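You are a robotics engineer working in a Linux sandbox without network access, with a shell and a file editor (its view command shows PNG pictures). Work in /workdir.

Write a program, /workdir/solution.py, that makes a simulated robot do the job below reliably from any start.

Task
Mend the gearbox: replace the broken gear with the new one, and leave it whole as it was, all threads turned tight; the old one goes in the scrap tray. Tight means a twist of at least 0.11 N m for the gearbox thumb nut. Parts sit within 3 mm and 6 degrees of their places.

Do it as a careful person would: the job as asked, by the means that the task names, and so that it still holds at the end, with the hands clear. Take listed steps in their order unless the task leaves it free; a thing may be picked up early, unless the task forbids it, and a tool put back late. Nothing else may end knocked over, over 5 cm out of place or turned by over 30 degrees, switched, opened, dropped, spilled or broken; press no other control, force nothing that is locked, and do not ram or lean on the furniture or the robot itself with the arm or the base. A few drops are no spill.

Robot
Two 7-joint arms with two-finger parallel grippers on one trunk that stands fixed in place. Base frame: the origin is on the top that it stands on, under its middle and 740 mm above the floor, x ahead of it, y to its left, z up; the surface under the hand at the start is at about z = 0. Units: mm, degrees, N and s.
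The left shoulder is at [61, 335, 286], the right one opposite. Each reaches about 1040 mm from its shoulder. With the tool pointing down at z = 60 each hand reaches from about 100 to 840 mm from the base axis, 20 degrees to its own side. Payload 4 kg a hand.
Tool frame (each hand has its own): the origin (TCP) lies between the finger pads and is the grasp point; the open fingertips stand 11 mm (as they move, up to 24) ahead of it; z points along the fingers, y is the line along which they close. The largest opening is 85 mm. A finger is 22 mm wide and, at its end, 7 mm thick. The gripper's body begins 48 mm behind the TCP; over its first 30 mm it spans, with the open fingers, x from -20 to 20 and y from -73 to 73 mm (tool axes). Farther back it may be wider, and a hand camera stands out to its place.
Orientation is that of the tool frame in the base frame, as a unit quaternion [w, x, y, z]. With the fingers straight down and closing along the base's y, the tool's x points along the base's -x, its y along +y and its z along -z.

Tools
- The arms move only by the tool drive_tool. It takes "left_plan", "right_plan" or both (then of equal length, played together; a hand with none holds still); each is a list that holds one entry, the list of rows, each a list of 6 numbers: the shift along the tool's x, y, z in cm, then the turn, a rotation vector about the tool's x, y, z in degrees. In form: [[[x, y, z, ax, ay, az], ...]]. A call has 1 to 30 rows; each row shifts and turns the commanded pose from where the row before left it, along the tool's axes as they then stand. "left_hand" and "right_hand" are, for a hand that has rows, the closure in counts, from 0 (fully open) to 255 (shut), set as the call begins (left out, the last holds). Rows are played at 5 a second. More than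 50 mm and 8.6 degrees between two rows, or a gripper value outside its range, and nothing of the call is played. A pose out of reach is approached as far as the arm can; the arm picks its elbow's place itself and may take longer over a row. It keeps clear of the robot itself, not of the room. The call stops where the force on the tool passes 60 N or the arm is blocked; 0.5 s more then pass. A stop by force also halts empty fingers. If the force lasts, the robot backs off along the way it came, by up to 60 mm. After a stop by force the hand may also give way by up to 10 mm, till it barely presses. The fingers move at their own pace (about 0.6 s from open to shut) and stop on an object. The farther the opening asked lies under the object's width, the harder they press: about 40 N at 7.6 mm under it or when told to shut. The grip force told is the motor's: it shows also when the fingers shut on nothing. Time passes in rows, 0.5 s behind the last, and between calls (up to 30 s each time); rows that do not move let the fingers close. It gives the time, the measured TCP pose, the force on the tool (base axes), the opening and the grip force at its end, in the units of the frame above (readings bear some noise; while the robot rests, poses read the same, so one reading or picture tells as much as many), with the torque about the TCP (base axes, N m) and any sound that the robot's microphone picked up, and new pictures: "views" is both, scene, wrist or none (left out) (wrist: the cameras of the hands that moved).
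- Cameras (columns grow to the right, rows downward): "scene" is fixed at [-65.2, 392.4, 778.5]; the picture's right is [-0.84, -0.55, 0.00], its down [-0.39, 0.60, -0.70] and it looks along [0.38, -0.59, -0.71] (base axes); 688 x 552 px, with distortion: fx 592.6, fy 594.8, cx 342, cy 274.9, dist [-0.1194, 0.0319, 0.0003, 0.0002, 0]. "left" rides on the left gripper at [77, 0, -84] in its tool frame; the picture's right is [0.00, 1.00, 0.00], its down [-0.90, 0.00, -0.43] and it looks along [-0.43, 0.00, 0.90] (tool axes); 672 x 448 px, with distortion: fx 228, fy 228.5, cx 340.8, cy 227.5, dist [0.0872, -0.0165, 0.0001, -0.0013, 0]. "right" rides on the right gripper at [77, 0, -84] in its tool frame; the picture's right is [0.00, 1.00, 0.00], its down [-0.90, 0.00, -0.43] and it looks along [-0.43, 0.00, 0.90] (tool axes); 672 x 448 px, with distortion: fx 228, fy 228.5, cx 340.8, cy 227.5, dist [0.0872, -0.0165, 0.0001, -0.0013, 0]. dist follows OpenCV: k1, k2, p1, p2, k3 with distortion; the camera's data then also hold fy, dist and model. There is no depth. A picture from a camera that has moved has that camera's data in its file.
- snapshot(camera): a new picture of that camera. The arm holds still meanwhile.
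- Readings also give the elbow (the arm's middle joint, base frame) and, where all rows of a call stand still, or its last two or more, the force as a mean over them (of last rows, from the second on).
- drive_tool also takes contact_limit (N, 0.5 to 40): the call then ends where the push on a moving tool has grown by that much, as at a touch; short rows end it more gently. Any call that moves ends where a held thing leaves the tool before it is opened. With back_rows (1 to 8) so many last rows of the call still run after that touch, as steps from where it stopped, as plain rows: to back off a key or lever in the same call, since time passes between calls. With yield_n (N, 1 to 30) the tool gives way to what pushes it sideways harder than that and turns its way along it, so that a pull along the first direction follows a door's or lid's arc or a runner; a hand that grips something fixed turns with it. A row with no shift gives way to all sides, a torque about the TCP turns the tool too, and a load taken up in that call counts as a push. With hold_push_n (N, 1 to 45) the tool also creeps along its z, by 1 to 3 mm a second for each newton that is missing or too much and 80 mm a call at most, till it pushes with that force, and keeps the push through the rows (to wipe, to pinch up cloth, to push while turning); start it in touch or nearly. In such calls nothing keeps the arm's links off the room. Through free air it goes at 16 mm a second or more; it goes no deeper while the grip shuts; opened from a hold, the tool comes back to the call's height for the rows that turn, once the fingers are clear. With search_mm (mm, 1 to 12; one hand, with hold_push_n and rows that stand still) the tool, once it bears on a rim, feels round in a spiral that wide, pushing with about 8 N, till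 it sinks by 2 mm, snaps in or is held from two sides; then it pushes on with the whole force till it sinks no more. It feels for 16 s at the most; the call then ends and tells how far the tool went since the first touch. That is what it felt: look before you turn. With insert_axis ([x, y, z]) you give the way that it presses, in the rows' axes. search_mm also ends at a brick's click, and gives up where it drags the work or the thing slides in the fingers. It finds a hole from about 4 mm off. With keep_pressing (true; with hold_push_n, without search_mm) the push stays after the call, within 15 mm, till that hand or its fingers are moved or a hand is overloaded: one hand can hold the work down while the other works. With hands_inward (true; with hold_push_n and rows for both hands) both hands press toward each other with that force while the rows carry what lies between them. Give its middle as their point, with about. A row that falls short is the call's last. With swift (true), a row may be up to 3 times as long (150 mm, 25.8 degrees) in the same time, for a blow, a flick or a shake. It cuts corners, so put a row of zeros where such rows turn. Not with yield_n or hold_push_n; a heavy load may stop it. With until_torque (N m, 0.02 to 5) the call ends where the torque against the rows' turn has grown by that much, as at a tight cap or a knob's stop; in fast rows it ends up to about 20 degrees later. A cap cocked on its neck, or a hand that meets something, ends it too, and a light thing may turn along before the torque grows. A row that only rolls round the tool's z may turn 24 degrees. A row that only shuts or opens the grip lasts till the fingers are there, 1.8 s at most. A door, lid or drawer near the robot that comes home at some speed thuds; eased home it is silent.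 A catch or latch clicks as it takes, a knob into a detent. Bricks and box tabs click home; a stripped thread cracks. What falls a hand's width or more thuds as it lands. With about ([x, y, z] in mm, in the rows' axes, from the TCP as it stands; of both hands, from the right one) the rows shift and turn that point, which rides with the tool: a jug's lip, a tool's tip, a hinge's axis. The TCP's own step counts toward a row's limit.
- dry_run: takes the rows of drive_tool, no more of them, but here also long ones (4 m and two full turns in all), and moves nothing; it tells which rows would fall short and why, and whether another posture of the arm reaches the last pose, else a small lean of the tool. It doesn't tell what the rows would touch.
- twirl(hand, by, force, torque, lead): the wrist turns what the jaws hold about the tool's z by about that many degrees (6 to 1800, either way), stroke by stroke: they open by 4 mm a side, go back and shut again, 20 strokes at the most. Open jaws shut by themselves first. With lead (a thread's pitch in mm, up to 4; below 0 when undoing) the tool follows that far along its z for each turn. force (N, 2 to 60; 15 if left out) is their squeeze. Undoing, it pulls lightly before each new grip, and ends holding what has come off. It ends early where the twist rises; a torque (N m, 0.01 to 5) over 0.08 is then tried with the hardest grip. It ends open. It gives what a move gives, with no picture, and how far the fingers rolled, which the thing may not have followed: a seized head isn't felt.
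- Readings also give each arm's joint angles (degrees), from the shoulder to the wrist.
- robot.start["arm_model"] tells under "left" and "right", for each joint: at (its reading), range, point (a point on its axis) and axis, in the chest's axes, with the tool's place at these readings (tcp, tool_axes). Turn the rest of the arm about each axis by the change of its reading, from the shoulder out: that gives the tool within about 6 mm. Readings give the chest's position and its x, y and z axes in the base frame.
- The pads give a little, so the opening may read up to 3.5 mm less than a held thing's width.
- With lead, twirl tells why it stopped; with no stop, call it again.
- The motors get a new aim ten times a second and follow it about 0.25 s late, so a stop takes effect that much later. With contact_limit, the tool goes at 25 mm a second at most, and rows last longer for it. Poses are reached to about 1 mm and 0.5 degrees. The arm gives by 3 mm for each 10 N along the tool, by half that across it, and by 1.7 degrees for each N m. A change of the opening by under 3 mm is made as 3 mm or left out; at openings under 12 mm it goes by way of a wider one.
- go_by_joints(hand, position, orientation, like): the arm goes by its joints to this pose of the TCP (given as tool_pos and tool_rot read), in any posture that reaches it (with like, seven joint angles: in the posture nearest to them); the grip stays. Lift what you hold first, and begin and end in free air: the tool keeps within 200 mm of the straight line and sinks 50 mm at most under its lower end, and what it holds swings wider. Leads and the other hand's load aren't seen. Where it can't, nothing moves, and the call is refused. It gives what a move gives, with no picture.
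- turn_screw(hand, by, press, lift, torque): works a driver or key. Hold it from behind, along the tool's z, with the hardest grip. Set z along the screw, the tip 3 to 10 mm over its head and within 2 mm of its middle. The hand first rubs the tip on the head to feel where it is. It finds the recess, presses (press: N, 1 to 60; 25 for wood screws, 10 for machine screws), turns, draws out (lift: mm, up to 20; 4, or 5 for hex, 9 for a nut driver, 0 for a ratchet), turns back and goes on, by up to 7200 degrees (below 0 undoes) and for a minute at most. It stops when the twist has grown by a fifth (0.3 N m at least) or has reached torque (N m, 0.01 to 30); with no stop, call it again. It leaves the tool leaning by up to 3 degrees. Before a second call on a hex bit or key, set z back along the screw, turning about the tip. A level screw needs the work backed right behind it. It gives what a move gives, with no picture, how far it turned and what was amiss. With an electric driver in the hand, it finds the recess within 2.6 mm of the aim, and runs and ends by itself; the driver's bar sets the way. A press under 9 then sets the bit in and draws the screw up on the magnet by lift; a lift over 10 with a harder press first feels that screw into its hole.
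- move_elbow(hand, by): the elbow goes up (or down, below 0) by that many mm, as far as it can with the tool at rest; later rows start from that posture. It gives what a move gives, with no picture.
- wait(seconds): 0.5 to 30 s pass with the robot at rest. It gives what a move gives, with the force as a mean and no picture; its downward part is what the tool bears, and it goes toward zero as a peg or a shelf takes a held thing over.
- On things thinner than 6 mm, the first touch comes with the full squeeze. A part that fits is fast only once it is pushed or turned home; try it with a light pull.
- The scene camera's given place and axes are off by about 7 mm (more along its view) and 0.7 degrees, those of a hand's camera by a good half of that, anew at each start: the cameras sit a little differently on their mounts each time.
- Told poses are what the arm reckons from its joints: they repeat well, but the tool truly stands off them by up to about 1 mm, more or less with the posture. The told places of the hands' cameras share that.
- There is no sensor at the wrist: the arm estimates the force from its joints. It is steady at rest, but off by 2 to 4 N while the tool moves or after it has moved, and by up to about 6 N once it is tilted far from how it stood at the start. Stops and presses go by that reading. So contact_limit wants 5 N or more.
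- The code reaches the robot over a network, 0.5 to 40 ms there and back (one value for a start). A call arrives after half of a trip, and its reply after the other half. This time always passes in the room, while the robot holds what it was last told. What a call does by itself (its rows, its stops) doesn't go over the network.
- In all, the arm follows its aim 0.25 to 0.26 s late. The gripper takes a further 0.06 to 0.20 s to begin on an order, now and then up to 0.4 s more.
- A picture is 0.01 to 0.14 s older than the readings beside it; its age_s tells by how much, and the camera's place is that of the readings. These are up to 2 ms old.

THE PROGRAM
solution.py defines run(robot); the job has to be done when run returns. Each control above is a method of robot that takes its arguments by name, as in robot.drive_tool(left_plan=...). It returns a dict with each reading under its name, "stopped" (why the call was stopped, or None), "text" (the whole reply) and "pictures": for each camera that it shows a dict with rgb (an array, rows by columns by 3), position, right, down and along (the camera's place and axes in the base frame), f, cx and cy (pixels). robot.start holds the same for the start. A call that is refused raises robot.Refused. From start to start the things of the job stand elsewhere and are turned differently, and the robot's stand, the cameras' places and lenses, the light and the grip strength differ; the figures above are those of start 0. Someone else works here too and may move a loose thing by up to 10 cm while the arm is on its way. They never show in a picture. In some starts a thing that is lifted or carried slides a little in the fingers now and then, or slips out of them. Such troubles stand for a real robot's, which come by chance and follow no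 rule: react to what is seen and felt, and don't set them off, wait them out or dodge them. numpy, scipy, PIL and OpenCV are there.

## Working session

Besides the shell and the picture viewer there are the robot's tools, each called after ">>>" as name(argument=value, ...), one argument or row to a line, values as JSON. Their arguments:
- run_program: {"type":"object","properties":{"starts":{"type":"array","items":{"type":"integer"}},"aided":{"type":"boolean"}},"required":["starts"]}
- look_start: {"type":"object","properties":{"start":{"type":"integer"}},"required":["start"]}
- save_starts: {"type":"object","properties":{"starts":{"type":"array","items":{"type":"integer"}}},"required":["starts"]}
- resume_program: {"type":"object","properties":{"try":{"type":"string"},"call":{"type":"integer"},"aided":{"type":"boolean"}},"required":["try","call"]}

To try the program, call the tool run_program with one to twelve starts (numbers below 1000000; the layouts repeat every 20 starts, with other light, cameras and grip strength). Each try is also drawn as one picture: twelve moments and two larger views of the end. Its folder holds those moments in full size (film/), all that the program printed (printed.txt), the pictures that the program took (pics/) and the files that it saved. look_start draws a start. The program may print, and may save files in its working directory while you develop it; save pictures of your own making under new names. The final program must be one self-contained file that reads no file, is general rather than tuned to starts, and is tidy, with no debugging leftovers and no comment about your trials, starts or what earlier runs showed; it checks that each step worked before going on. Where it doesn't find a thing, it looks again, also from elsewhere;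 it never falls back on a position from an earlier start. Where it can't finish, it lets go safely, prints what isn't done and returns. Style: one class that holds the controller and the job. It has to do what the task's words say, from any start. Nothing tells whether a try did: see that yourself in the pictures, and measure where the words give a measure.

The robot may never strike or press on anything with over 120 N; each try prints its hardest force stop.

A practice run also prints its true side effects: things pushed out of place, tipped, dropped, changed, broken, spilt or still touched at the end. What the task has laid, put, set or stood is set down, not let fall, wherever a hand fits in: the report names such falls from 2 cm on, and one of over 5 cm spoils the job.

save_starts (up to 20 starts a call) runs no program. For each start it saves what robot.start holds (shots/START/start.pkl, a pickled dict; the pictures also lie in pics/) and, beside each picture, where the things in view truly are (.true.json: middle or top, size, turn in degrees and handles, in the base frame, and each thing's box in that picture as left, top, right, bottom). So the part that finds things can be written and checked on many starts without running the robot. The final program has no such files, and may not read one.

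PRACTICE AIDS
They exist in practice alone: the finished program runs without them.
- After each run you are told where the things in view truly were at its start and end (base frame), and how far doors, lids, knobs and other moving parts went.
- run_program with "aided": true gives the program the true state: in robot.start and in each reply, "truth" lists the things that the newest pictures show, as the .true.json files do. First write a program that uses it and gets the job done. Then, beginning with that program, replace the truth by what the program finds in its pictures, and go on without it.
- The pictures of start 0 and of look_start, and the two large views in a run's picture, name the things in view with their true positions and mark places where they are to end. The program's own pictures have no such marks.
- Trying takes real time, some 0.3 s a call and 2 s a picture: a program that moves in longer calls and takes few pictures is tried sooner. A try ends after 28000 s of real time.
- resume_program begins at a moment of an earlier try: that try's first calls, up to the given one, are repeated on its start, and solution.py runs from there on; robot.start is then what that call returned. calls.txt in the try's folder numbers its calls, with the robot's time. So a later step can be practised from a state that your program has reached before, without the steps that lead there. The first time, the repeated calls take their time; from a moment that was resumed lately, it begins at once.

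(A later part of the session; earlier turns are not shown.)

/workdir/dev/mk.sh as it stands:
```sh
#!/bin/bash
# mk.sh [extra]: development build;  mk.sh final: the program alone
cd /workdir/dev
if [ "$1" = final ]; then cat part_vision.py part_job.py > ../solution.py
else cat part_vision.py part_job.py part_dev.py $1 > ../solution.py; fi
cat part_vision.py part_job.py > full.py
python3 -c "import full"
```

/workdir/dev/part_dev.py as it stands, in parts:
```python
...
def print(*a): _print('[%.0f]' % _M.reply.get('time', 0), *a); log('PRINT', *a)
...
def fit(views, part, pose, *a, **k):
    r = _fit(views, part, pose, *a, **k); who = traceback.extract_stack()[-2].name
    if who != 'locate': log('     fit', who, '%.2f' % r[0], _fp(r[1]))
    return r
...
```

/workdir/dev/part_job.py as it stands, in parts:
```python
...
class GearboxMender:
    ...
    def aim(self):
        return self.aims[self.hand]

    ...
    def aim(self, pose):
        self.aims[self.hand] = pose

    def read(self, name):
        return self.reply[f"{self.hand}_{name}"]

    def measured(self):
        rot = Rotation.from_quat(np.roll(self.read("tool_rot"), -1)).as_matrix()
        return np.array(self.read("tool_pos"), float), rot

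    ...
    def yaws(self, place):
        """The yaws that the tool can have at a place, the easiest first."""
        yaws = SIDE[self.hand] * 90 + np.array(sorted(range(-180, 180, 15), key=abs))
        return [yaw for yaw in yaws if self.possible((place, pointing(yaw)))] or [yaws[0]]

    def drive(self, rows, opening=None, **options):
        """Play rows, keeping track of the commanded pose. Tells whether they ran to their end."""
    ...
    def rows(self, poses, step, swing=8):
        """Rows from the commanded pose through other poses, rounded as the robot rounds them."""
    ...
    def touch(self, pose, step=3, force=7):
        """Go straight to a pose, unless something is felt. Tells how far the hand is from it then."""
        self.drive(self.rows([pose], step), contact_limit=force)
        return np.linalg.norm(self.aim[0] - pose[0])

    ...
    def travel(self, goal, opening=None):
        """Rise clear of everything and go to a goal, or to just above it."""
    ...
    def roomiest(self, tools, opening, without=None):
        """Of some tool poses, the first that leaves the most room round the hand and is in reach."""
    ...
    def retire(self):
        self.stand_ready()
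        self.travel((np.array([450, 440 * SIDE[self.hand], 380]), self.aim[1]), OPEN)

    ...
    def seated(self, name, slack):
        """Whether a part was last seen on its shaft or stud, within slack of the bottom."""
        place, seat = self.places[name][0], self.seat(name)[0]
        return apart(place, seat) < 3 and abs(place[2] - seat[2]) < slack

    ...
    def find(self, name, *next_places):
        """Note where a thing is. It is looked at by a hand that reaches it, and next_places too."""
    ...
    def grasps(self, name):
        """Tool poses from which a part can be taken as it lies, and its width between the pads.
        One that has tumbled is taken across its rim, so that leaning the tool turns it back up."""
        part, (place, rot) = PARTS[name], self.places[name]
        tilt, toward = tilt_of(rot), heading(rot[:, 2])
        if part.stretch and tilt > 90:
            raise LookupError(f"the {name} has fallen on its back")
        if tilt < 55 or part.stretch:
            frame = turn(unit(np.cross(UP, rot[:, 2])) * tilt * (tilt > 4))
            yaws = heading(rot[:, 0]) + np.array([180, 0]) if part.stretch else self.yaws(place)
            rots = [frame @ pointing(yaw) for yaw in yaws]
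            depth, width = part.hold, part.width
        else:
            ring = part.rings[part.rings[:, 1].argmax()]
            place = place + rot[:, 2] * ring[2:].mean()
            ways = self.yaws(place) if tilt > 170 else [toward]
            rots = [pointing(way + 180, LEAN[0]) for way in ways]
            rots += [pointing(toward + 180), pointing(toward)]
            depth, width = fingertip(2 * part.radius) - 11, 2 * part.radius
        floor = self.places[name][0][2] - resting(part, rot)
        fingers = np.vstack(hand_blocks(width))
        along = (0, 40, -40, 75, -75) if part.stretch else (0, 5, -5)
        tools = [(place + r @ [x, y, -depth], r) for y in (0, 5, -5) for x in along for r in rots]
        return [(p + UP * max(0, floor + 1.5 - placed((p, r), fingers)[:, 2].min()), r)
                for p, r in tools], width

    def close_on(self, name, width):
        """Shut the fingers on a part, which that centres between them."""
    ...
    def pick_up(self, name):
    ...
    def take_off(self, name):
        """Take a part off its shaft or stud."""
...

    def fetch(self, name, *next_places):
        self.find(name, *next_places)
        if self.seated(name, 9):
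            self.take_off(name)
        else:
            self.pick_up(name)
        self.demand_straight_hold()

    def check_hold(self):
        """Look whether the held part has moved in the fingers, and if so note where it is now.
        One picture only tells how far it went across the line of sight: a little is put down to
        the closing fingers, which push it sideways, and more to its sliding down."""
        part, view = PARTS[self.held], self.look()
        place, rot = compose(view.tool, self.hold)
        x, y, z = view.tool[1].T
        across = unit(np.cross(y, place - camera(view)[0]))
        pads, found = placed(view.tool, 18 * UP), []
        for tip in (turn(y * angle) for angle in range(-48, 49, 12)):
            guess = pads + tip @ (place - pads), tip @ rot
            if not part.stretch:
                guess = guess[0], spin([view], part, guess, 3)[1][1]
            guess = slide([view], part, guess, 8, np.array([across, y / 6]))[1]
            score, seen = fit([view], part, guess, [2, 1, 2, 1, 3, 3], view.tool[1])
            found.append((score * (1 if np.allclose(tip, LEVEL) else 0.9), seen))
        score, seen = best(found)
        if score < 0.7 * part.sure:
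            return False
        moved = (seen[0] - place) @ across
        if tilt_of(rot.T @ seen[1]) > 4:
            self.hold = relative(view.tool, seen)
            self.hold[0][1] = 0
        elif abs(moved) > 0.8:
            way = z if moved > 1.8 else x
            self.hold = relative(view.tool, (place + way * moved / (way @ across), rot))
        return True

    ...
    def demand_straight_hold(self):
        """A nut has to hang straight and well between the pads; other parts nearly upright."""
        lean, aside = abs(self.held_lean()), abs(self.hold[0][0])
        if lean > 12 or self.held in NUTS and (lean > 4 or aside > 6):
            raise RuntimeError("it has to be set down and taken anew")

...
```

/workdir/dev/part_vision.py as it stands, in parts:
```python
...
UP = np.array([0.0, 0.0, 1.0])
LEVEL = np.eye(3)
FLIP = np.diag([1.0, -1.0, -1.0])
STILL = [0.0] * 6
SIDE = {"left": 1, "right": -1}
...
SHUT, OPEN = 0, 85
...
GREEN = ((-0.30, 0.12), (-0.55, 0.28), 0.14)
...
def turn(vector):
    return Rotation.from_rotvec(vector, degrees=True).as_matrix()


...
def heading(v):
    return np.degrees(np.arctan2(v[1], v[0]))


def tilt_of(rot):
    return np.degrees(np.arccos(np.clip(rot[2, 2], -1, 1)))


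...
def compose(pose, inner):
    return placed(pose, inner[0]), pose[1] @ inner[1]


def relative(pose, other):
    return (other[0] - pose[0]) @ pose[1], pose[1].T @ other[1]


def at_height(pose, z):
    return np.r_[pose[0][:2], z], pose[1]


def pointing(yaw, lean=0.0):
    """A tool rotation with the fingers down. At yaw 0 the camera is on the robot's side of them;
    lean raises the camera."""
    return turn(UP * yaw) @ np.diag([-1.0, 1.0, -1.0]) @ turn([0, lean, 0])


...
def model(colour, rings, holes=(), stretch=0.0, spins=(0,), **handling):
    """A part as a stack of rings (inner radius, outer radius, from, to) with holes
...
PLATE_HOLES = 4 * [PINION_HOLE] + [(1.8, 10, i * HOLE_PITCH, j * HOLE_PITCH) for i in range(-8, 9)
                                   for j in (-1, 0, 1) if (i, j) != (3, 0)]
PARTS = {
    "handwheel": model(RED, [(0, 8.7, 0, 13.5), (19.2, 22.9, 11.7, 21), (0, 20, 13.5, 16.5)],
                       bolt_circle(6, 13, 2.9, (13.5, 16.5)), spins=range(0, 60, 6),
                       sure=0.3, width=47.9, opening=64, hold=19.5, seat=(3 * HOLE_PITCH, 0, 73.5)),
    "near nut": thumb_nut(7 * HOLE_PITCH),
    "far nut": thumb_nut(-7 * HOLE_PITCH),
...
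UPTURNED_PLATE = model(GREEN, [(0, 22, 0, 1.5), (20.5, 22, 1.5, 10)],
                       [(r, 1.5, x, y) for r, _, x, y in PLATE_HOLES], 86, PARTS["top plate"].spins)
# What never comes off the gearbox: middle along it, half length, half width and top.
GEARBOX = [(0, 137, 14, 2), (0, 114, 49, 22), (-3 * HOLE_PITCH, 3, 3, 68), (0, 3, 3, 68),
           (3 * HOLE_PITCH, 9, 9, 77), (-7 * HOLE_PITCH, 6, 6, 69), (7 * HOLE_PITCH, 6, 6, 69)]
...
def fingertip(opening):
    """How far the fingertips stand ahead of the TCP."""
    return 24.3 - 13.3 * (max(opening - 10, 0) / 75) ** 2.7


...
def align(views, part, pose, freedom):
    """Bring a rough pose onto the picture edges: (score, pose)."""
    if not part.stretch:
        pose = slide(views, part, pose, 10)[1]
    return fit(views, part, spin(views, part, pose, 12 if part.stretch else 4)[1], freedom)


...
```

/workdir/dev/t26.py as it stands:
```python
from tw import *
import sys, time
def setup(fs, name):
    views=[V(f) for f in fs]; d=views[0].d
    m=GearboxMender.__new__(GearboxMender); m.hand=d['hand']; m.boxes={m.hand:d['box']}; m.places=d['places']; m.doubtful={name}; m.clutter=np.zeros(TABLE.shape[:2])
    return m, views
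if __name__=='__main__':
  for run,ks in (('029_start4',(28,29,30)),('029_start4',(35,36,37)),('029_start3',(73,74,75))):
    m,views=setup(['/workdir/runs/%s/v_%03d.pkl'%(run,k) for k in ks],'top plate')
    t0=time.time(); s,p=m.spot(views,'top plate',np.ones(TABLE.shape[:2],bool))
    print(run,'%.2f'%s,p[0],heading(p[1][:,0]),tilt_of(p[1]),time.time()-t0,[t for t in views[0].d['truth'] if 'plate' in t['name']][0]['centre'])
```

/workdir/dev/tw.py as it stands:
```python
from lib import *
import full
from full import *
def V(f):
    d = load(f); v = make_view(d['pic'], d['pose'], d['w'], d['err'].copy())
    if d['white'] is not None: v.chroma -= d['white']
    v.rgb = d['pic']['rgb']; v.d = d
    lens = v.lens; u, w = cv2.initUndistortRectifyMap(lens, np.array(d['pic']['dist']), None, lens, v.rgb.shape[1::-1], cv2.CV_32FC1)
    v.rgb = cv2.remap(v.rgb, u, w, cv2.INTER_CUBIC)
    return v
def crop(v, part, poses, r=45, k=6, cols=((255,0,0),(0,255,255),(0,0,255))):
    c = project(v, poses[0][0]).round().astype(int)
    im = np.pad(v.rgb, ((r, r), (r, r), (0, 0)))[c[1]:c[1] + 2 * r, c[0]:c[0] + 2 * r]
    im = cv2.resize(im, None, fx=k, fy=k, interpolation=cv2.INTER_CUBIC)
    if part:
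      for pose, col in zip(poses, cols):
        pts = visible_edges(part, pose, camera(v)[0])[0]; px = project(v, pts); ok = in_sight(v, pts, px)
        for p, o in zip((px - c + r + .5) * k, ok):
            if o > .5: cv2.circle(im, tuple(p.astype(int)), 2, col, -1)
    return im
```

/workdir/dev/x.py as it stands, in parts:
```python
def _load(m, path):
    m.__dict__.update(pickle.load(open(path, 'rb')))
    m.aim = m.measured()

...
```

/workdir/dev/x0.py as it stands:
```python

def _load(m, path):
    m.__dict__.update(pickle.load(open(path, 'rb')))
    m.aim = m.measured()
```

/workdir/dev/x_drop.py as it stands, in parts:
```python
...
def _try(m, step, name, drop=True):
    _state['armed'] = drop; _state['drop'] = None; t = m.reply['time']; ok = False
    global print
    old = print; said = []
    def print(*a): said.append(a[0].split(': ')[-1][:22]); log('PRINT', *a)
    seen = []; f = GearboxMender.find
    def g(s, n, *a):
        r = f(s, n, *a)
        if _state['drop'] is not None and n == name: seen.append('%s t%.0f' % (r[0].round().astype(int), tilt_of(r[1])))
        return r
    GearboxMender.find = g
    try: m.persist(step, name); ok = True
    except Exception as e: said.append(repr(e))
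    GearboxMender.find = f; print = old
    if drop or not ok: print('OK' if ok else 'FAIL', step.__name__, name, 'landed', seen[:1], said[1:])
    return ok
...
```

```bash
cd /workdir/dev; export OMP_NUM_THREADS=1; sed -i "s/if who != 'locate': log/if who not in ('locate', 'align'): log/" part_dev.py; cat > t30.py <<'EOF'
from t26 import *
m,views=setup(['/workdir/runs/030_start3/v_%03d.pkl'%i for i in (127,128,129)],'top plate')
p=(np.array([199.,26,5]),turn(UP*-84))
P=PARTS['top plate']
for web in (1.5,3,0.01):
    U=model(GREEN, [(0, 22, 0, web), (20.5, 22, web, 10)],[(r, web, x, y) for r, _, x, y in PLATE_HOLES], 86, P.spins)
    s,q=align(views,U,p,[4,4,4,1,1,4]); print(web,len(U.body),s,q[0],heading(q[1][:,0]),tilt_of(q[1]))
    if web==1.5: im=np.hstack([crop(v,U,[q],110,3) for v in views[::2]])
s,q=align(views,P,(p[0],p[1]@FLIP),[4,4,4,1,1,4]); print(s,q[0])
s,q=align(views,P,(p[0]-UP*8,p[1]),[4,4,4,1,1,4]); print(s,q[0])
cv2.imwrite('a.png',im[...,::-1])
EOF
python3 t30.py
```

```text
1.5 0 0.13770314171640977 [200.53  26.36   4.71] 95.71612417000578 0.47177619577199376
3 50 0.5535706417495142 [200.5   26.41   3.4 ] 95.71853533715759 0.6096777961491245
0.01 0 0.13518148011407904 [200.55  26.33   5.93] 95.72020095541332 0.6819711088452456
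0.671689404379613 [200.85  28.45   2.42]
0.4800371664076857 [200.59  26.36  -4.04]
```

```bash
cd /workdir/dev; python3 - <<'EOF'
s=open('part_vision.py').read()
s=s.replace('''86, PARTS["top plate"].spins)
''','''86, PARTS["top plate"].spins)
UPTURNED_PLATE.body = PARTS["top plate"].body
''')
open('part_vision.py','w').write(s)
s=open('part_job.py').read()
s=s.replace('''        if part.stretch and tilt > 90:
            raise LookupError(f"the {name} has fallen on its back")
''','''        if part.stretch and tilt > 90:
            tilt, rot = 180 - tilt, rot @ FLIP
''')
old=s[s.index("    def fetch(self"):s.index("    def check_hold")]
new='''    def pull_clear(self, name, shift):
        """Slide a part over the table with the shut fingers on top of it."""
        place = self.places[name][0] + UP * (fingertip(SHUT) - 12)
        tools = [(place, pointing(yaw)) for yaw in self.yaws(place)]
        tool = self.roomiest(tools, SHUT, name)
        self.travel(tool, SHUT)
        self.touch(tool)
        self.drive(self.rows([(self.aim[0] + shift, self.aim[1])], 2), hold_push_n=8)
        self.aim = at_height(self.aim, self.measured()[0][2])
        self.places[name] = self.places[name][0] + shift, self.places[name][1]
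        self.doubtful.add(name)

    def turn_over(self):
        """Pass the held plate to the other hand, which takes it from its other face."""
        name, hold, part = self.held, self.hold, PARTS[self.held]
        keeper, helper = sorted(SIDE, key=lambda hand: hand != self.hand)
        self.travel((np.array([400, part.hold * SIDE[keeper], 300]), pointing(90 * SIDE[keeper], 90)))
        plate = compose(self.measured(), hold)
        tool = compose(self.aim, ([np.copysign(50, hold[0][0]), 0, 2 * hold[0][2]], FLIP))
        self.hand, self.held = helper, None
        try:
            self.travel(compose(tool, (-50 * UP, LEVEL)), part.opening)
            self.touch(tool, 4, 10)
            self.places[name] = plate
            self.close_on(name, part.width)
            keeper, helper, hold = helper, keeper, self.hold
        finally:
            self.hand, self.held = helper, None
            self.drive([STILL] * 3 + [[0, 0, -2, 0, 0, 0]] * 5, part.opening)
            self.retire()
            self.hand, self.held, self.hold = keeper, name, hold

    def fetch(self, name, *next_places):
        """Take a part, wherever and however it lies, so that it hangs upright in the fingers."""
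        pose, box = self.find(name, *next_places), self.boxes[self.hand]
        along, aside, z = relative(box, pose)[0]
        if self.seated(name, 9):
            self.take_off(name)
        elif name == "top plate" and abs(along) < 200 and abs(aside) < 88 and z < 25:
            self.pull_clear(name, box[1][:, 1] * (np.copysign(100, aside) - aside))
            raise RuntimeError("it had to be pulled clear of the gearbox first")
        else:
            self.pick_up(name)
        if name == "top plate" and tilt_of(pose[1]) > 90:
            self.turn_over()
            raise RuntimeError("it had to be turned over first")
        self.demand_straight_hold()

'''
s=s.replace(old,new)
s=s.replace('''        pose, box = self.find(name, *next_places), self.boxes[self.hand]
''','''        pose = self.find(name, *next_places)
        box = self.boxes[self.hand]
''')
open('part_job.py','w').write(s)
EOF
ls ../runs/030_start3/*.pkl | grep state; tail -3 ../runs/030_start3/calls.txt | cut -c1-200; grep -n "=====\|DROP\|slipped" ../runs/030_start3/log.txt | tail -4; awk '/DROP/{n++} n==2' ../runs/030_start3/log.txt | head -8 | cut -c1-150; awk '/DROP/{n++} n==1' ../runs/030_start14/log.txt | head -6 | cut -c1-150
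```

```text
../runs/030_start3/state_mount_top_plate.pkl
../runs/030_start3/state_strip_far_nut.pkl
../runs/030_start3/state_strip_handwheel.pkl
../runs/030_start3/state_strip_near_nut.pkl
../runs/030_start3/state_strip_top_plate.pkl
780 2021.9 s dry_run
781 2025.5 s drive_tool
782 2025.5 s snapshot
202:PRINT top plate: it slipped out of the fingers
657:===== mount top plate call 326
672:DROP top plate [234.7  42.9 100.5]
675:PRINT top plate: it slipped out of the fingers
DROP top plate [234.7  42.9 100.5]
#342 731.5 move r 2 [262.1  21.  114.2] y-84.2 t0 F [ 1.1  0.4 -1.4] w 69.6 el658 {'right_hand': 48} 
#343 732.9 move r 1 [262.1  21.  114.1] y-84.2 t0 F [ 1.1  0.4 -1.4] w 0.0 el658 {'right_hand': 255} 
PRINT top plate: it slipped out of the fingers
#344 735.0 reset_ r 7 [262.2  21.  320.4] y-84.1 t0 F [-0.1  1.   0.2] w 84.8 el695 {'right_hand': 0} 
#345 741.2 reset_ r 0 [ 279.6 -170.3  320. ] y0.2 t0 F [1.2 1.1 0.1] w 84.8 el705  
#348 744.3 move r 12 [262.1  22.  203.7] y14.9 t0 F [-0.2 -0.9 -0.8] w 84.8 el681 {'right_hand': 0} 
#349 snap 48
DROP top plate [370.7 -95.7 112.5]
#184 345.3 move r 2 [335.7 -87.  112. ] y-108.4 t0 F [ 1.7  0.  -1.6] w 69.5 el636 {'right_hand': 48} 
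#185 346.6 move r 1 [335.7 -86.6 112.2] y-108.4 t0 F [ 1.  -1.2 -1.9] w 0.0 el635 {'right_hand': 255} 
PRINT top plate: it slipped out of the fingers
#186 348.7 reset_ r 7 [335.1 -86.6 319.4] y-108.4 t0 F [-0.2  0.1 -2. ] w 84.7 el685 {'right_hand': 0} 
#187 356.1 reset_ r 0 [ 280.1 -169.9  320. ] y0.0 t0 F [-0.2 -0.2 -1.6] w 84.7 el705  
```

```bash
cd /workdir/dev; cat > x_res.py <<'EOF'
def _dev(m):
    _load(m, _STATE)
    m.held = None; m.doubtful.add('top plate'); m.places['top plate'] = (m.aim[0] - UP * 20, m.places['top plate'][1])
    _try(m, m.mount, 'top plate', False); print('done')
_STATE = '/workdir/runs/030_start3/state_mount_top_plate.pkl'
EOF
./mk.sh "x_drop.py x_res.py"; grep -c turn_over ../solution.py
```

```text
2
```

>>> resume_program(
  try="030_start3",
  call=343,
  aided=true,
)

```text
start 3: the program ran to its end; ended at 733 s after 0 calls; force stops 0; side effects: none; picture: runs/031_start3/film.png
truly, at the start (base frame, mm): new gear middle [112.0, 13.0, 18.0], turned 110.0 degrees; yellow gear middle [288.0, -38.0, 40.0], turned -90.0 degrees; green top plate middle [288.0, 0.0, 55.0], turned -90.0 degrees; gearbox thumb nut middle [288.0, 89.0, 66.0], turned -90.0 degrees; gearbox thumb nut middle [288.0, -89.0, 66.0], turned -90.0 degrees; red handwheel middle [288.0, 38.0, 74.0], turned -90.0 degrees; broken gear middle [288.0, 0.0, 40.0], turned -90.0 degrees; scrap tray top [190.0, -240.0, 4.0], turned 16.0 degrees; brass pole middle [378.0, 299.0, 47.0], turned -90.0 degrees; leaflet middle [518.0, -71.0, 133.0], turned -86.0 degrees; brass pole middle [378.0, 337.0, 47.0], turned -90.0 degrees; brass pole middle [378.0, 375.0, 47.0], turned -90.0 degrees; white horse middle [308.0, 345.0, 22.0], turned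 -97.0 degrees; pole block middle [378.0, 375.0, 7.0], turned -90.0 degrees; brass pole middle [378.0, 413.0, 47.0], turned -90.0 degrees; white horse middle [253.0, 340.0, 22.0], turned -87.0 degrees
truly, at the end (base frame, mm): steel pinion middle [288.0, 38.0, 49.0], turned -83.0 degrees; new gear middle [112.0, 13.0, 18.0], turned 110.0 degrees; yellow gear middle [288.0, -38.0, 40.0], turned -86.0 degrees; green top plate middle [199.0, 26.0, 5.0], turned -84.0 degrees; gearbox thumb nut middle [229.0, 168.0, 6.0], turned -164.0 degrees; gearbox thumb nut middle [299.0, -192.0, 6.0], turned -154.0 degrees; red handwheel middle [153.0, -77.0, 11.0], turned -92.0 degrees; broken gear middle [288.0, 0.0, 40.0], turned -90.0 degrees; scrap tray top [190.0, -240.0, 4.0], turned 16.0 degrees; leaflet middle [518.0, -71.0, 133.0], turned -86.0 degrees; scrap tray middle [190.0, -240.0, 12.0], turned 16.0 degrees; brass pole middle [378.0, 299.0, 47.0], turned -90.0 degrees; white horse middle [253.0, 340.0, 22.0], turned -87.0 degrees; white horse middle [308.0, 345.0, 22.0], turned -97.0 degrees; leaflet middle [527.0, 590.0, 133.0], turned -90.0 degrees; brass pole middle [378.0, 337.0, 47.0], turned -90.0 degrees
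[733] Traceback (most recent call last):
  File "solution.py", line 1421, in run
    try: _dev(_M)
         ~~~~^^^^
  File "solution.py", line 1460, in _dev
    _load(m, _STATE)
    ^^^^^
NameError: name '_load' is not defined. Did you mean: 'float'?
```

```bash
cd /workdir/dev; ./mk.sh "x0.py x_drop.py x_res.py"
```

```text
(no output)
```

>>> resume_program(
  try="030_start3",
  call=343,
  aided=true,
)

```text
start 3: the program ran to its end; ended at 733 s after 2 calls; force stops 0; side effects: none; picture: runs/032_start3/film.png
truly, at the start (base frame, mm): new gear middle [112.0, 13.0, 18.0], turned 110.0 degrees; yellow gear middle [288.0, -38.0, 40.0], turned -90.0 degrees; green top plate middle [288.0, 0.0, 55.0], turned -90.0 degrees; gearbox thumb nut middle [288.0, 89.0, 66.0], turned -90.0 degrees; gearbox thumb nut middle [288.0, -89.0, 66.0], turned -90.0 degrees; red handwheel middle [288.0, 38.0, 74.0], turned -90.0 degrees; broken gear middle [288.0, 0.0, 40.0], turned -90.0 degrees; scrap tray top [190.0, -240.0, 4.0], turned 16.0 degrees; brass pole middle [378.0, 299.0, 47.0], turned -90.0 degrees; leaflet middle [518.0, -71.0, 133.0], turned -86.0 degrees; brass pole middle [378.0, 337.0, 47.0], turned -90.0 degrees; brass pole middle [378.0, 375.0, 47.0], turned -90.0 degrees; white horse middle [308.0, 345.0, 22.0], turned -97.0 degrees; pole block middle [378.0, 375.0, 7.0], turned -90.0 degrees; brass pole middle [378.0, 413.0, 47.0], turned -90.0 degrees; white horse middle [253.0, 340.0, 22.0], turned -87.0 degrees
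truly, at the end (base frame, mm): steel pinion middle [288.0, 38.0, 49.0], turned -83.0 degrees; new gear middle [112.0, 13.0, 18.0], turned 110.0 degrees; yellow gear middle [288.0, -38.0, 40.0], turned -86.0 degrees; green top plate middle [199.0, 26.0, 5.0], turned -84.0 degrees; gearbox thumb nut middle [229.0, 168.0, 6.0], turned -164.0 degrees; gearbox thumb nut middle [299.0, -192.0, 6.0], turned -154.0 degrees; red handwheel middle [153.0, -77.0, 11.0], turned -92.0 degrees; broken gear middle [288.0, 0.0, 40.0], turned -90.0 degrees; scrap tray top [190.0, -240.0, 4.0], turned 16.0 degrees; leaflet middle [518.0, -71.0, 133.0], turned -86.0 degrees; scrap tray middle [190.0, -240.0, 12.0], turned 16.0 degrees; brass pole middle [378.0, 299.0, 47.0], turned -90.0 degrees; white horse middle [253.0, 340.0, 22.0], turned -87.0 degrees; white horse middle [308.0, 345.0, 22.0], turned -97.0 degrees; leaflet middle [527.0, 590.0, 133.0], turned -90.0 degrees; brass pole middle [378.0, 337.0, 47.0], turned -90.0 degrees
[733] FAIL mount top plate landed [] []
[733] done
```

```bash
cd /workdir/runs; d=$(ls -d 0*_start3 | tail -1); grep -v "snap\|free_spot" $d/log.txt | cut -c1-210 | head -70
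```

```text
===== mount top plate call 0
PRINT FAIL mount top plate landed [] []
PRINT done
```

```bash
cd /workdir/dev; tail -3 ../runs/032_start3/calls.txt; sed -i 's/except Exception as e: said.append(repr(e))/except Exception as e: said += ["", repr(e)]; log(traceback.format_exc())/' x_drop.py; ./mk.sh "x0.py x_drop.py x_res.py"
```

```text
343 732.9 s drive_tool
344 733.0 s dry_run
345 733.0 s dry_run
```

>>> resume_program(
  try="030_start3",
  call=343,
  aided=true,
)

```text
start 3: the program ran to its end; ended at 733 s after 2 calls; force stops 0; side effects: none; picture: runs/033_start3/film.png
truly, at the start (base frame, mm): new gear middle [112.0, 13.0, 18.0], turned 110.0 degrees; yellow gear middle [288.0, -38.0, 40.0], turned -90.0 degrees; green top plate middle [288.0, 0.0, 55.0], turned -90.0 degrees; gearbox thumb nut middle [288.0, 89.0, 66.0], turned -90.0 degrees; gearbox thumb nut middle [288.0, -89.0, 66.0], turned -90.0 degrees; red handwheel middle [288.0, 38.0, 74.0], turned -90.0 degrees; broken gear middle [288.0, 0.0, 40.0], turned -90.0 degrees; scrap tray top [190.0, -240.0, 4.0], turned 16.0 degrees; brass pole middle [378.0, 299.0, 47.0], turned -90.0 degrees; leaflet middle [518.0, -71.0, 133.0], turned -86.0 degrees; brass pole middle [378.0, 337.0, 47.0], turned -90.0 degrees; brass pole middle [378.0, 375.0, 47.0], turned -90.0 degrees; white horse middle [308.0, 345.0, 22.0], turned -97.0 degrees; pole block middle [378.0, 375.0, 7.0], turned -90.0 degrees; brass pole middle [378.0, 413.0, 47.0], turned -90.0 degrees; white horse middle [253.0, 340.0, 22.0], turned -87.0 degrees
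truly, at the end (base frame, mm): steel pinion middle [288.0, 38.0, 49.0], turned -83.0 degrees; new gear middle [112.0, 13.0, 18.0], turned 110.0 degrees; yellow gear middle [288.0, -38.0, 40.0], turned -86.0 degrees; green top plate middle [199.0, 26.0, 5.0], turned -84.0 degrees; gearbox thumb nut middle [229.0, 168.0, 6.0], turned -164.0 degrees; gearbox thumb nut middle [299.0, -192.0, 6.0], turned -154.0 degrees; red handwheel middle [153.0, -77.0, 11.0], turned -92.0 degrees; broken gear middle [288.0, 0.0, 40.0], turned -90.0 degrees; scrap tray top [190.0, -240.0, 4.0], turned 16.0 degrees; leaflet middle [518.0, -71.0, 133.0], turned -86.0 degrees; scrap tray middle [190.0, -240.0, 12.0], turned 16.0 degrees; brass pole middle [378.0, 299.0, 47.0], turned -90.0 degrees; white horse middle [253.0, 340.0, 22.0], turned -87.0 degrees; white horse middle [308.0, 345.0, 22.0], turned -97.0 degrees; leaflet middle [527.0, 590.0, 133.0], turned -90.0 degrees; brass pole middle [378.0, 337.0, 47.0], turned -90.0 degrees
[733] FAIL mount top plate landed [] ["KeyError('scene')"]
[733] done
```

```bash
cd /workdir/runs; d=$(ls -d 0*_start3 | tail -1); grep -v "snap\|free_spot" $d/log.txt | cut -c1-210 | head -70
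```

```text
===== mount top plate call 0
Traceback (most recent call last):
  File "solution.py", line 1457, in _try
    try: m.persist(step, name); ok = True
         ~~~~~~~~~^^^^^^^^^^^^
  File "solution.py", line 1416, in _p
    return _persist(s, step, name)
  File "solution.py", line 1322, in persist
    return step(name)
  File "solution.py", line 1269, in mount
    self.fetch(name, self.seat(name)[0])
    ~~~~~~~~~~^^^^^^^^^^^^^^^^^^^^^^^^^^
  File "solution.py", line 1072, in fetch
    pose = self.find(name, *next_places)
  File "solution.py", line 1453, in g
    r = f(s, n, *a)
  File "solution.py", line 881, in find
    pose = self.inspect(name, place)
  File "solution.py", line 1399, in g
    t0 = time.process_time(); r = f(s, *a, **k); log('   >', name, show(s, a, r), 'cpu %.1f' % (time.process_time() - t0)); return r
                                  ~^^^^^^^^^^^^
  File "solution.py", line 850, in inspect
    views = [self.look_at(place, z, aside) for aside in ((110, -110, 0) if doubtful else (0,))]
             ~~~~~~~~~~~~^^^^^^^^^^^^^^^^^
  File "solution.py", line 785, in look_at
    self.travel(self.roomiest([(place, pointing(yaw)) for yaw in yaws], OPEN), OPEN)
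    ~~~~~~~~~~~^^^^^^^^^^^^^^^^^^^^^^^^^^^^^^^^^^^^^^^^^^^^^^^^^^^^^^^^^^^^^^^^^^^^^
  File "solution.py", line 721, in travel
    self.move(poses[0], step=8 if self.held else 20)
    ~~~~~~~~~^^^^^^^^^^^^^^^^^^^^^^^^^^^^^^^^^^^^^^^
  File "solution.py", line 664, in move
    if not self.drive(self.rows(poses, step), opening):
           ~~~~~~~~~~^^^^^^^^^^^^^^^^^^^^^^^^^^^^^^^^^
  File "solution.py", line 1436, in _d
    rng = _rng(s); st = [f.name for f in traceback.extract_stack()]
  File "solution.py", line 1433, in _rng
    if _state['rng'] is None: _state['rng'] = np.random.default_rng(_SEED + int(s.robot.start['pictures']['scene']['rgb'][::37, ::41].sum()))
                                                                                ~~~~~~~~~~~~~~~~~~~~~~~~~^^^^^^^^^
KeyError: 'scene'

PRINT FAIL mount top plate landed [] ["KeyError('scene')"]
PRINT done
```

```bash
cd /workdir/dev; sed -i "s/int(s.robot.start\['pictures'\]\['scene'\]\['rgb'\]\[::37, ::41\].sum())/int(abs(1000 * sum(s.mount_errors['right']) ** 2 + 10 * s.robot.start['right_tool_pos'][0]))/" x_drop.py; ./mk.sh "x0.py x_drop.py x_res.py"
```

```text
(no output)
```

>>> resume_program(
  try="030_start3",
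  call=343,
  aided=true,
)

```text
start 3: the program ran to its end; ended at 1163 s after 170 calls; force stops 0; side effects: none; picture: runs/034_start3/film.png
truly, at the start (base frame, mm): new gear middle [112.0, 13.0, 18.0], turned 110.0 degrees; yellow gear middle [288.0, -38.0, 40.0], turned -90.0 degrees; green top plate middle [288.0, 0.0, 55.0], turned -90.0 degrees; gearbox thumb nut middle [288.0, 89.0, 66.0], turned -90.0 degrees; gearbox thumb nut middle [288.0, -89.0, 66.0], turned -90.0 degrees; red handwheel middle [288.0, 38.0, 74.0], turned -90.0 degrees; broken gear middle [288.0, 0.0, 40.0], turned -90.0 degrees; scrap tray top [190.0, -240.0, 4.0], turned 16.0 degrees; brass pole middle [378.0, 299.0, 47.0], turned -90.0 degrees; leaflet middle [518.0, -71.0, 133.0], turned -86.0 degrees; brass pole middle [378.0, 337.0, 47.0], turned -90.0 degrees; brass pole middle [378.0, 375.0, 47.0], turned -90.0 degrees; white horse middle [308.0, 345.0, 22.0], turned -97.0 degrees; pole block middle [378.0, 375.0, 7.0], turned -90.0 degrees; brass pole middle [378.0, 413.0, 47.0], turned -90.0 degrees; white horse middle [253.0, 340.0, 22.0], turned -87.0 degrees
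truly, at the end (base frame, mm): steel pinion middle [288.0, 38.0, 49.0], turned -83.0 degrees; new gear middle [112.0, 13.0, 18.0], turned 110.0 degrees; yellow gear middle [288.0, -38.0, 40.0], turned -86.0 degrees; green top plate middle [288.0, -1.0, 55.0], turned -90.0 degrees; gearbox thumb nut middle [229.0, 168.0, 6.0], turned -164.0 degrees; gearbox thumb nut middle [299.0, -192.0, 6.0], turned -154.0 degrees; red handwheel middle [153.0, -77.0, 11.0], turned -92.0 degrees; broken gear middle [288.0, 0.0, 40.0], turned -90.0 degrees; scrap tray top [190.0, -240.0, 4.0], turned 16.0 degrees; leaflet middle [518.0, -71.0, 133.0], turned -86.0 degrees; scrap tray middle [190.0, -240.0, 12.0], turned 16.0 degrees; brass pole middle [378.0, 299.0, 47.0], turned -90.0 degrees; leaflet middle [527.0, 590.0, 133.0], turned -90.0 degrees; brass pole middle [378.0, 451.0, 47.0], turned -90.0 degrees; brass pole middle [378.0, 413.0, 47.0], turned -90.0 degrees; brass pole middle [378.0, 375.0, 47.0], turned -90.0 degrees
[1162] done
```

```bash
cd /workdir/runs; d=$(ls -d 0*_start3 | tail -1); grep -v "snap\|free_spot\|y15\.\|y16[45]\.\|y14\.\|> spot" $d/log.txt | cut -c1-200 | head -60
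```

```text
===== mount top plate call 0
#3 734.0 move r 2 [262.   20.6 136.7] y-84.2 t0 F [ 1.3  0.6 -0.6] w 0.0 el666  
#12 747.6 move r 15 [262.7  21.4 204.6] y-89.7 t0 F [ 0.1 -0.7 -0.5] w 84.8 el681 {'right_hand': 0} 
     fit inspect 0.01 [288.7   0.2  63.2] h90.3 t0
   > inspect top plate [200.4  26.4   5.4] h95.8 t180 TRUE [199.0, 26.0, 5.0] y-84.0 t180 cpu 15.9
#24 777.2 move r 15 [200.7  27.2 140.1] y-89.9 t0 F [ 1.   0.2 -0.1] w 84.8 el673 {'right_hand': 0} 
   > inspect top plate [200.4  26.3   4.9] h95.8 t180 TRUE [199.0, 26.0, 5.0] y-84.0 t180 cpu 46.5
#28 812.6 move r 24 [188.  101.1  72.4] y95.6 t0 F [ 0.4 -1.3 -0.5] w 60.0 el601 {'right_hand': 75} 
#29 814.0 touch r 4 [187.9 100.8  53.8] y95.7 t0 F [1.  0.1 0. ] w 60.0 el592 {'contact_limit': 10} 
     fit pick_up 0.67 [200.1  25.7   4.8] h95.7 t180
#31 816.2 touch r 8 [187.5 100.4  24.3] y95.7 t0 F [1.7 0.1 1.2] w 60.0 el577 {'contact_limit': 10} 
#32 818.0 settle r 6 [187.9 100.5  24.4] y95.8 t0 F [0.3 0.7 1.2] w 60.0 el577  
#33 819.6 close_ r 1 [188.1 100.7  24.7] y95.8 t0 F [-0.8  0.4 -0.8] w 44.0 el577 {'right_hand': 255} 
#35 821.6 move r 7 [187.7 100.5  78.5] y95.8 t0 F [ 1.4 -0.6 -2.4] w 44.0 el604  
#36 828.2 move r 30 [400.  -18.  300.6] y-90.1 t46 F [ 2.8 -0.4 -1.9] w 44.0 el696  
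#37 829.9 move r 6 [400.2 -18.6 300.5] y-90.1 t90 F [ 1.5 -0.5 -3. ] w 44.0 el597  
#39 836.5 move l 30 [400.5  70.9 349.5] y90.2 t83 F [-1.3 -0.5  2.2] w 60.4 el604 {'left_hand': 75} 
#40 837.2 move l 1 [400.5  70.9 349.7] y90.0 t90 F [-3.  -0.7  1.6] w 60.4 el561 {'left_hand': 75} 
#41 840.4 touch l 13 [400.1  20.5 349.8] y90.0 t90 F [-1.7  0.5  2.7] w 60.4 el555 {'contact_limit': 10} 
#42 842.6 close_ l 1 [399.9  22.  349.8] y89.8 t90 F [-2.6  1.7  1.2] w 0.0 el553 {'left_hand': 255} row 1 (left hand): the held thing left the tool; the commanded pose is now the 
#43 844.3 releas l 1 [400.1  22.2 349.6] y89.9 t90 F [-1.2 -0.8  0.3] w 62.0 el553 {'left_hand': 69} 
#44 846.5 turn_o l 8 [400.4 122.3 349.5] y89.9 t90 F [-1.5 -1.1  2.5] w 62.0 el565 {'left_hand': 75} 
#46 850.5 move l 17 [330.  169.8 330.6] y89.8 t0 F [1.5 0.9 0.8] w 62.0 el706  
#48 854.4 move l 16 [450.  440.4 379.9] y89.8 t0 F [ 0.5 -0.7 -0.2] w 84.8 el693 {'left_hand': 0} 
PRINT top plate: the fingers did not close on it as they should
#49 dry right hand would fall short: row 5 (row 5: joint 6 at its end (1 is at the shoulder); short by 46.0 mm and 20.0 degrees; another posture of the arm reaches the last pose)
#50 dry right hand would fall short: row 6, 7 (row 6: joint 6 at its end (1 is at the shoulder); short by 35.0 mm and 14.0 degrees; another posture of the arm reaches the last pose)
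#51 dry right hand would fall short: row 6, 7, 8 (row 6: joint 6 at its end (1 is at the shoulder); short by 26.0 mm and 9.0 degrees; another posture of the arm reaches the last pose)
#54 861.2 move r 29 [400.6 -19.8 528.3] y-90.0 t90 F [ 0.9  0.5 -3.9] w 44.0 el698  
#55 867.9 move r 30 [ 318.2 -267.5  406.5] y-114.7 t3 F [-0.9  0.2 -2.2] w 44.0 el703  
#56 869.3 move r 4 [ 299.2 -321.1  336.2] y-120.0 t2 F [ 0.6  0.1 -2.7] w 44.0 el700  
#57 870.0 move r 1 [ 300.4 -327.   351.3] y-120.3 t0 F [ 0.9 -0.4 -2.1] w 44.0 el700  
#58 876.6 touch r 30 [ 300.3 -327.5  260.9] y-120.3 t0 F [-0.4  0.  -2.2] w 44.0 el704 {'contact_limit': 7} 
#59 883.1 touch r 30 [ 301.1 -327.6  171.5] y-120.4 t0 F [ 0.9 -0.5  0.3] w 44.0 el706 {'contact_limit': 7} 
#60 889.6 touch r 30 [ 300.8 -327.7   80.6] y-120.4 t0 F [ 0.4 -1.7 -0.9] w 44.0 el686 {'contact_limit': 7} 
#61 894.0 touch r 23 [ 301.2 -327.    30.6] y-120.4 t0 F [ 1.5  0.5 -1. ] w 44.0 el653 {'contact_limit': 7} row 19 (right hand): CONTACT; the
#62 894.9 releas r 1 [ 301.  -327.    30.6] y-120.4 t0 F [ 0.8  0.3 -0.4] w 62.4 el653 {'right_hand': 69} 
#63 897.4 reset_ r 10 [ 299.8 -327.3  320.1] y-120.3 t0 F [ 0.2 -0.2 -1.2] w 85.2 el701 {'right_hand': 0} 
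#64 902.6 reset_ r 0 [ 280.4 -170.   319.8] y0.0 t0 F [ 0.7 -2.  -0.2] w 85.2 el705  
#67 909.2 move r 30 [ 321.4 -234.3  194.5] y140.3 t0 F [ 0.7 -0.5  0.7] w 85.2 el705 {'right_hand': 0} 
#68 912.4 move r 13 [ 339.5 -262.2  140. ] y44.8 t0 F [ 0.5 -0.7 -0.4] w 85.2 el696 {'right_hand': 0} 
#76 920.3 move r 15 [ 339.4 -261.8  140.5] y-89.8 t0 F [ 0.7 -0.7 -1. ] w 85.2 el693 {'right_hand': 0} 
   > inspect top plate [ 340.  -260.7    4.8] h-119.9 t180 TRUE [339.0, -261.0, 5.0] y60.0 t180 cpu 49.5
#80 956.7 move r 29 [ 339.7 -260.9   72.8] y60.3 t0 F [-0.6 -1.5 -1.4] w 60.4 el667 {'right_hand': 75} 
#81 958.1 touch r 4 [ 340.2 -260.6   54. ] y60.1 t0 F [ 1.  -0.9 -0.1] w 60.4 el657 {'contact_limit': 10} 
     fit pick_up 0.73 [ 340.7 -259.3    4.8] h-120.0 t180
#83 960.3 touch r 8 [ 340.5 -260.3   24.1] y60.1 t0 F [ 0.9 -1.5  1.3] w 60.4 el639 {'contact_limit': 10} 
#84 962.1 settle r 6 [ 340.5 -260.    24.6] y60.1 t0 F [ 1.4 -1.1 -1.1] w 60.4 el639  
#85 963.5 close_ r 1 [ 340.4 -260.    24.5] y60.3 t0 F [ 0.4 -1.5 -1.3] w 44.0 el639 {'right_hand': 255} 
#87 965.5 move r 7 [ 340.2 -259.8   72.8] y60.1 t0 F [ 1.2 -1.2 -3.6] w 44.0 el666  
#88 972.0 move r 30 [400.  -19.2 300.2] y-89.8 t10 F [ 1.1 -0.7 -2.6] w 44.0 el686  
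#89 974.8 move r 11 [400.3 -19.5 300.1] y-90.2 t90 F [ 2.2  0.3 -4.3] w 44.0 el489  
#91 981.4 move l 30 [399.1  70.3 351.1] y89.9 t83 F [-1.6  1.3  2.3] w 60.0 el601 {'left_hand': 75} 
#92 982.1 move l 1 [399.2  70.4 350.9] y89.8 t90 F [-1.2 -0.1  1.8] w 60.0 el559 {'left_hand': 75} 
#93 985.3 touch l 13 [399.1  20.  351. ] y89.7 t90 F [-3.1  0.4  2.4] w 60.0 el553 {'contact_limit': 10} 
#94 986.7 close_ l 1 [398.7  20.1 351. ] y89.7 t90 F [-4.8  0.6  0.9] w 44.0 el553 {'left_hand': 255} 
#95 989.2 turn_o r 8 [ 399.4 -119.7  299.6] y-90.0 t90 F [ 1.7  0.7 -1.9] w 60.4 el516 {'right_hand': 75} 
#97 993.2 move r 17 [ 329.4 -170.3  330.3] y-90.0 t0 F [-0.6 -1.1 -0.8] w 60.4 el706  
#99 997.0 move r 16 [ 449.6 -440.2  380. ] y-90.0 t0 F [ 0.1  0.7 -0.7] w 85.2 el695 {'right_hand': 0} 
PRINT top plate: it had to be turned over first
```

```bash
cd /workdir/dev; python3 - <<'EOF'
s=open('part_job.py').read()
s=s.replace("0, 2 * hold[0][2]], FLIP))","0, 2 * hold[0][2] - 5], FLIP))")
s=s.replace('''        finally:
            self.hand, self.held = helper, None
''','''        finally:
            self.places.pop(name, None)
            self.hand, self.held = helper, None
''')
open('part_job.py','w').write(s)
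EOF
cat > x_res.py <<'EOF'
def _dev(m):
    _load(m, _STATE)
    m.held = None; m.doubtful.add('top plate'); m.places['top plate'] = (m.aim[0] - UP * 20, m.places['top plate'][1])
    if not _try(m, m.strip, 'top plate', False): return
    for i in range(3):
        if not _try(m, m.mount, 'top plate') or not _try(m, m.strip, 'top plate'): return
_STATE = '/workdir/runs/030_start14/state_strip_top_plate.pkl'
EOF
./mk.sh "x0.py x_drop.py x_res.py"
```

```text
(no output)
```

>>> resume_program(
  try="030_start14",
  call=185,
  aided=true,
)

```text
start 14: the program ran to its end; ended at 2011 s after 728 calls; force stops 0; side effects: none; picture: runs/035_start14/film.png
truly, at the start (base frame, mm): steel pinion middle [388.0, -62.0, 49.0], turned -90.0 degrees; new gear middle [233.0, 44.0, 18.0], turned -32.0 degrees; yellow gear middle [388.0, -138.0, 40.0], turned -90.0 degrees; green top plate middle [388.0, -100.0, 55.0], turned -90.0 degrees; gearbox thumb nut middle [388.0, -11.0, 66.0], turned -90.0 degrees; gearbox thumb nut middle [388.0, -189.0, 66.0], turned -90.0 degrees; red handwheel middle [388.0, -62.0, 74.0], turned -90.0 degrees; broken gear middle [388.0, -100.0, 40.0], turned -90.0 degrees; scrap tray top [232.0, -186.0, 4.0], turned -55.0 degrees; brass pole middle [478.0, 199.0, 47.0], turned -90.0 degrees; white horse middle [353.0, 239.0, 22.0], turned -87.0 degrees; leaflet middle [602.0, -101.0, 133.0], turned -83.0 degrees; white horse middle [408.0, 244.0, 22.0], turned -97.0 degrees; brass pole middle [478.0, 237.0, 47.0], turned -90.0 degrees; white horse middle [295.0, 265.0, 22.0], turned -95.0 degrees; brass pole middle [478.0, 275.0, 47.0], turned -90.0 degrees
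truly, at the end (base frame, mm): steel pinion middle [388.0, -62.0, 49.0], turned -92.0 degrees; new gear middle [233.0, 44.0, 18.0], turned -32.0 degrees; yellow gear middle [388.0, -138.0, 40.0], turned -91.0 degrees; green top plate middle [212.0, -55.0, 5.0], turned -150.0 degrees; gearbox thumb nut middle [402.0, 94.0, 6.0], turned -152.0 degrees; gearbox thumb nut middle [328.0, -267.0, 6.0], turned -131.0 degrees; red handwheel middle [322.0, 80.0, 11.0], turned -90.0 degrees; broken gear middle [388.0, -100.0, 40.0], turned -90.0 degrees; scrap tray top [246.0, -229.0, 4.0], turned -70.0 degrees; scrap tray middle [246.0, -229.0, 12.0], turned -70.0 degrees; leaflet middle [627.0, 490.0, 133.0], turned -90.0 degrees; brass pole middle [478.0, 351.0, 47.0], turned -90.0 degrees; white horse middle [353.0, 239.0, 22.0], turned -87.0 degrees; white horse middle [295.0, 265.0, 22.0], turned -95.0 degrees; brass pole middle [478.0, 313.0, 47.0], turned -90.0 degrees; white horse middle [403.0, 344.0, 22.0], turned -86.0 degrees
[748] OK mount top plate landed ['[211 -55   5] t0'] []
[1099] OK strip top plate landed ['[247 -58  16] t35'] ['the fingers did not cl', 'the fingers did not cl', 'the fingers did not cl', 'the fingers did not cl']
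[1421] OK mount top plate landed ['[269 -62  16] t35'] ['the fingers did not cl', 'the fingers did not cl', 'the fingers did not cl']
[1685] OK strip top plate landed ['[257 -44   5] t180'] ['it had to be turned ov']
[1778] OK mount top plate landed ['[212 -53   5] t0'] []
[2011] OK strip top plate landed ['[251 -43   5] t180'] ['it had to be turned ov']
```

```bash
cd /workdir/runs; d=$(ls -d 0*_start14 | tail -1); grep "=====\|> insp\|PRINT\|pull_c\|DROP\|close_" $d/log.txt | cut -c1-170 | head -50
```

```text
===== strip top plate call 0
   > inspect top plate [312.4 -93.3  15.3] h93.4 t161 TRUE [312.0, -93.0, 15.0] y-86.0 t158 cpu 15.8
#18 386.9 pull_c r 13 [290.7 -92.2  27.6] y-90.0 t0 F [ 5.4 -2.1  9.7] w 0.0 el606 {'hold_push_n': 8} 
PRINT top plate: it had to be pulled clear of the gearbox first
   > inspect top plate [300.7 -91.7   4.5] h94.4 t180 TRUE [301.0, -92.0, 5.0] y-85.0 t180 cpu 43.6
#37 447.8 pull_c r 7 [291.1 -90.5  25.2] y-90.0 t0 F [ 5.  -0.4  8.1] w 0.0 el634 {'hold_push_n': 8} 
PRINT top plate: it had to be pulled clear of the gearbox first
   > inspect top plate [294.2 -90.3   4.6] h96.2 t180 TRUE [294.0, -90.0, 5.0] y-83.0 t180 cpu 45.6
#59 511.4 close_ r 1 [281.8 -16.4  24.6] y96.3 t0 F [ 0.2 -1.6 -0.7] w 44.0 el576 {'right_hand': 255} 
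#68 533.9 close_ l 1 [400.1  16.7 348.3] y90.1 t90 F [ 2.7 -1.8  3.2] w 44.0 el619 {'left_hand': 255} 
PRINT top plate: it had to be turned over first
PRINT top plate: it slipped out of the fingers
   > inspect top plate [216.6 -59.7   4.6] h-149.3 t0 TRUE [217.0, -60.0, 5.0] y31.0 t0 cpu 41.6
#107 637.5 close_ r 1 [214.6 -55.2  24. ] y30.5 t0 F [ 0.8  0.2 -0.5] w 44.0 el632 {'right_hand': 255} 
   > inspect top plate [212.2 -54.9   5. ] h29.7 t0 TRUE [213.0, -55.0, 5.0] y-150.0 t0 cpu 0.5
===== mount top plate call 118
   > inspect top plate [212.4 -55.1   4.9] h29.7 t0 TRUE [213.0, -55.0, 5.0] y-150.0 t0 cpu 0.4
#130 665.3 close_ r 1 [212.9 -54.6  24.7] y-150.5 t0 F [-0.2 -0.4  0.1] w 44.0 el634 {'right_hand': 255} 
DROP top plate [212.4 -54.8  59.1]
PRINT top plate: it slipped out of the fingers
   > inspect top plate [211.4 -55.4   4.8] h29.0 t0 TRUE [212.0, -55.0, 5.0] y-151.0 t0 cpu 36.1
#156 733.3 close_ r 1 [211.6 -55.9  24.5] y-151.0 t0 F [0.6 0.4 1.1] w 44.0 el636 {'right_hand': 255} 
   > inspect top plate [ 388.  -100.2   55. ] h89.6 t0 TRUE [388.0, -100.0, 55.0] y-90.0 t0 cpu 0.2
PRINT OK mount top plate landed ['[211 -55   5] t0'] []
===== strip top plate call 169
   > inspect top plate [ 388.  -100.2   55. ] h89.6 t0 TRUE [388.0, -100.0, 55.0] y-90.0 t0 cpu 0.2
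#178 755.7 close_ r 1 [ 388.3 -100.    73.3] y-90.4 t0 F [ 0.5 -0.6 -0.3] w 44.0 el643 {'right_hand': 255} 
DROP top plate [265.2 -68.5  72.8]
PRINT top plate: it slipped out of the fingers
   > inspect top plate [247.  -58.   16.4] h45.6 t35 TRUE [247.0, -58.0, 16.0] y-134.0 t34 cpu 18.2
#207 814.3 close_ r 1 [211.  -78.3  37.6] y-134.5 t35 F [ 0.6  0.2 -2.2] w 0.0 el573 {'right_hand': 255} 
PRINT top plate: the fingers did not close on it as they should
   > inspect top plate [254.9 -63.7  16.5] h47.7 t35 TRUE [255.0, -63.0, 16.0] y-132.0 t34 cpu 46.6
#230 881.6 close_ r 1 [219.4 -85.5  37.2] y-132.3 t35 F [ 0.4 -0.8 -1.2] w 0.0 el573 {'right_hand': 255} 
PRINT top plate: the fingers did not close on it as they should
   > inspect top plate [261.2 -70.5  16.7] h47.9 t35 TRUE [261.0, -70.0, 16.0] y-132.0 t34 cpu 48.1
#253 948.5 close_ r 1 [252.4 -62.7  38. ] y-132.2 t35 F [-0.1  0.8  0. ] w 0.0 el561 {'right_hand': 255} 
PRINT top plate: the fingers did not close on it as they should
   > inspect top plate [265.7 -76.8  16.5] h47.5 t35 TRUE [266.0, -77.0, 16.0] y-132.0 t34 cpu 49.9
#276 1015.5 close_ r 1 [256.6 -66.9  43.8] y-132.4 t35 F [-2.8  2.8 18.9] w 9.2 el564 {'right_hand': 255} 
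PRINT top plate: the fingers did not close on it as they should
   > inspect top plate [267.5 -77.7  16.4] h48.5 t35 TRUE [267.0, -78.0, 16.0] y-131.0 t34 cpu 22.2
#299 1073.0 close_ r 1 [259.1 -69.9  37.1] y-131.5 t35 F [-1.9  0.5  0.5] w 44.0 el559 {'right_hand': 255} 
   > inspect top plate [212.3 -54.7   4.7] h29.7 t0 TRUE [212.0, -55.0, 5.0] y-150.0 t0 cpu 42.4
PRINT OK strip top plate landed ['[247 -58  16] t35'] ['the fingers did not cl', 'the fingers did not cl', 'the fingers did not cl', 'the fingers did not cl']
===== mount top plate call 318
   > inspect top plate [212.1 -54.6   5. ] h29.7 t0 TRUE [212.0, -55.0, 5.0] y-150.0 t0 cpu 0.5
#330 1140.3 close_ r 1 [212.  -54.4  24.6] y-150.2 t0 F [ 0.5 -0.1  0.3] w 44.0 el637 {'right_hand': 255} 
DROP top plate [264.8 -68.1  72.8]
PRINT top plate: it slipped out of the fingers
```

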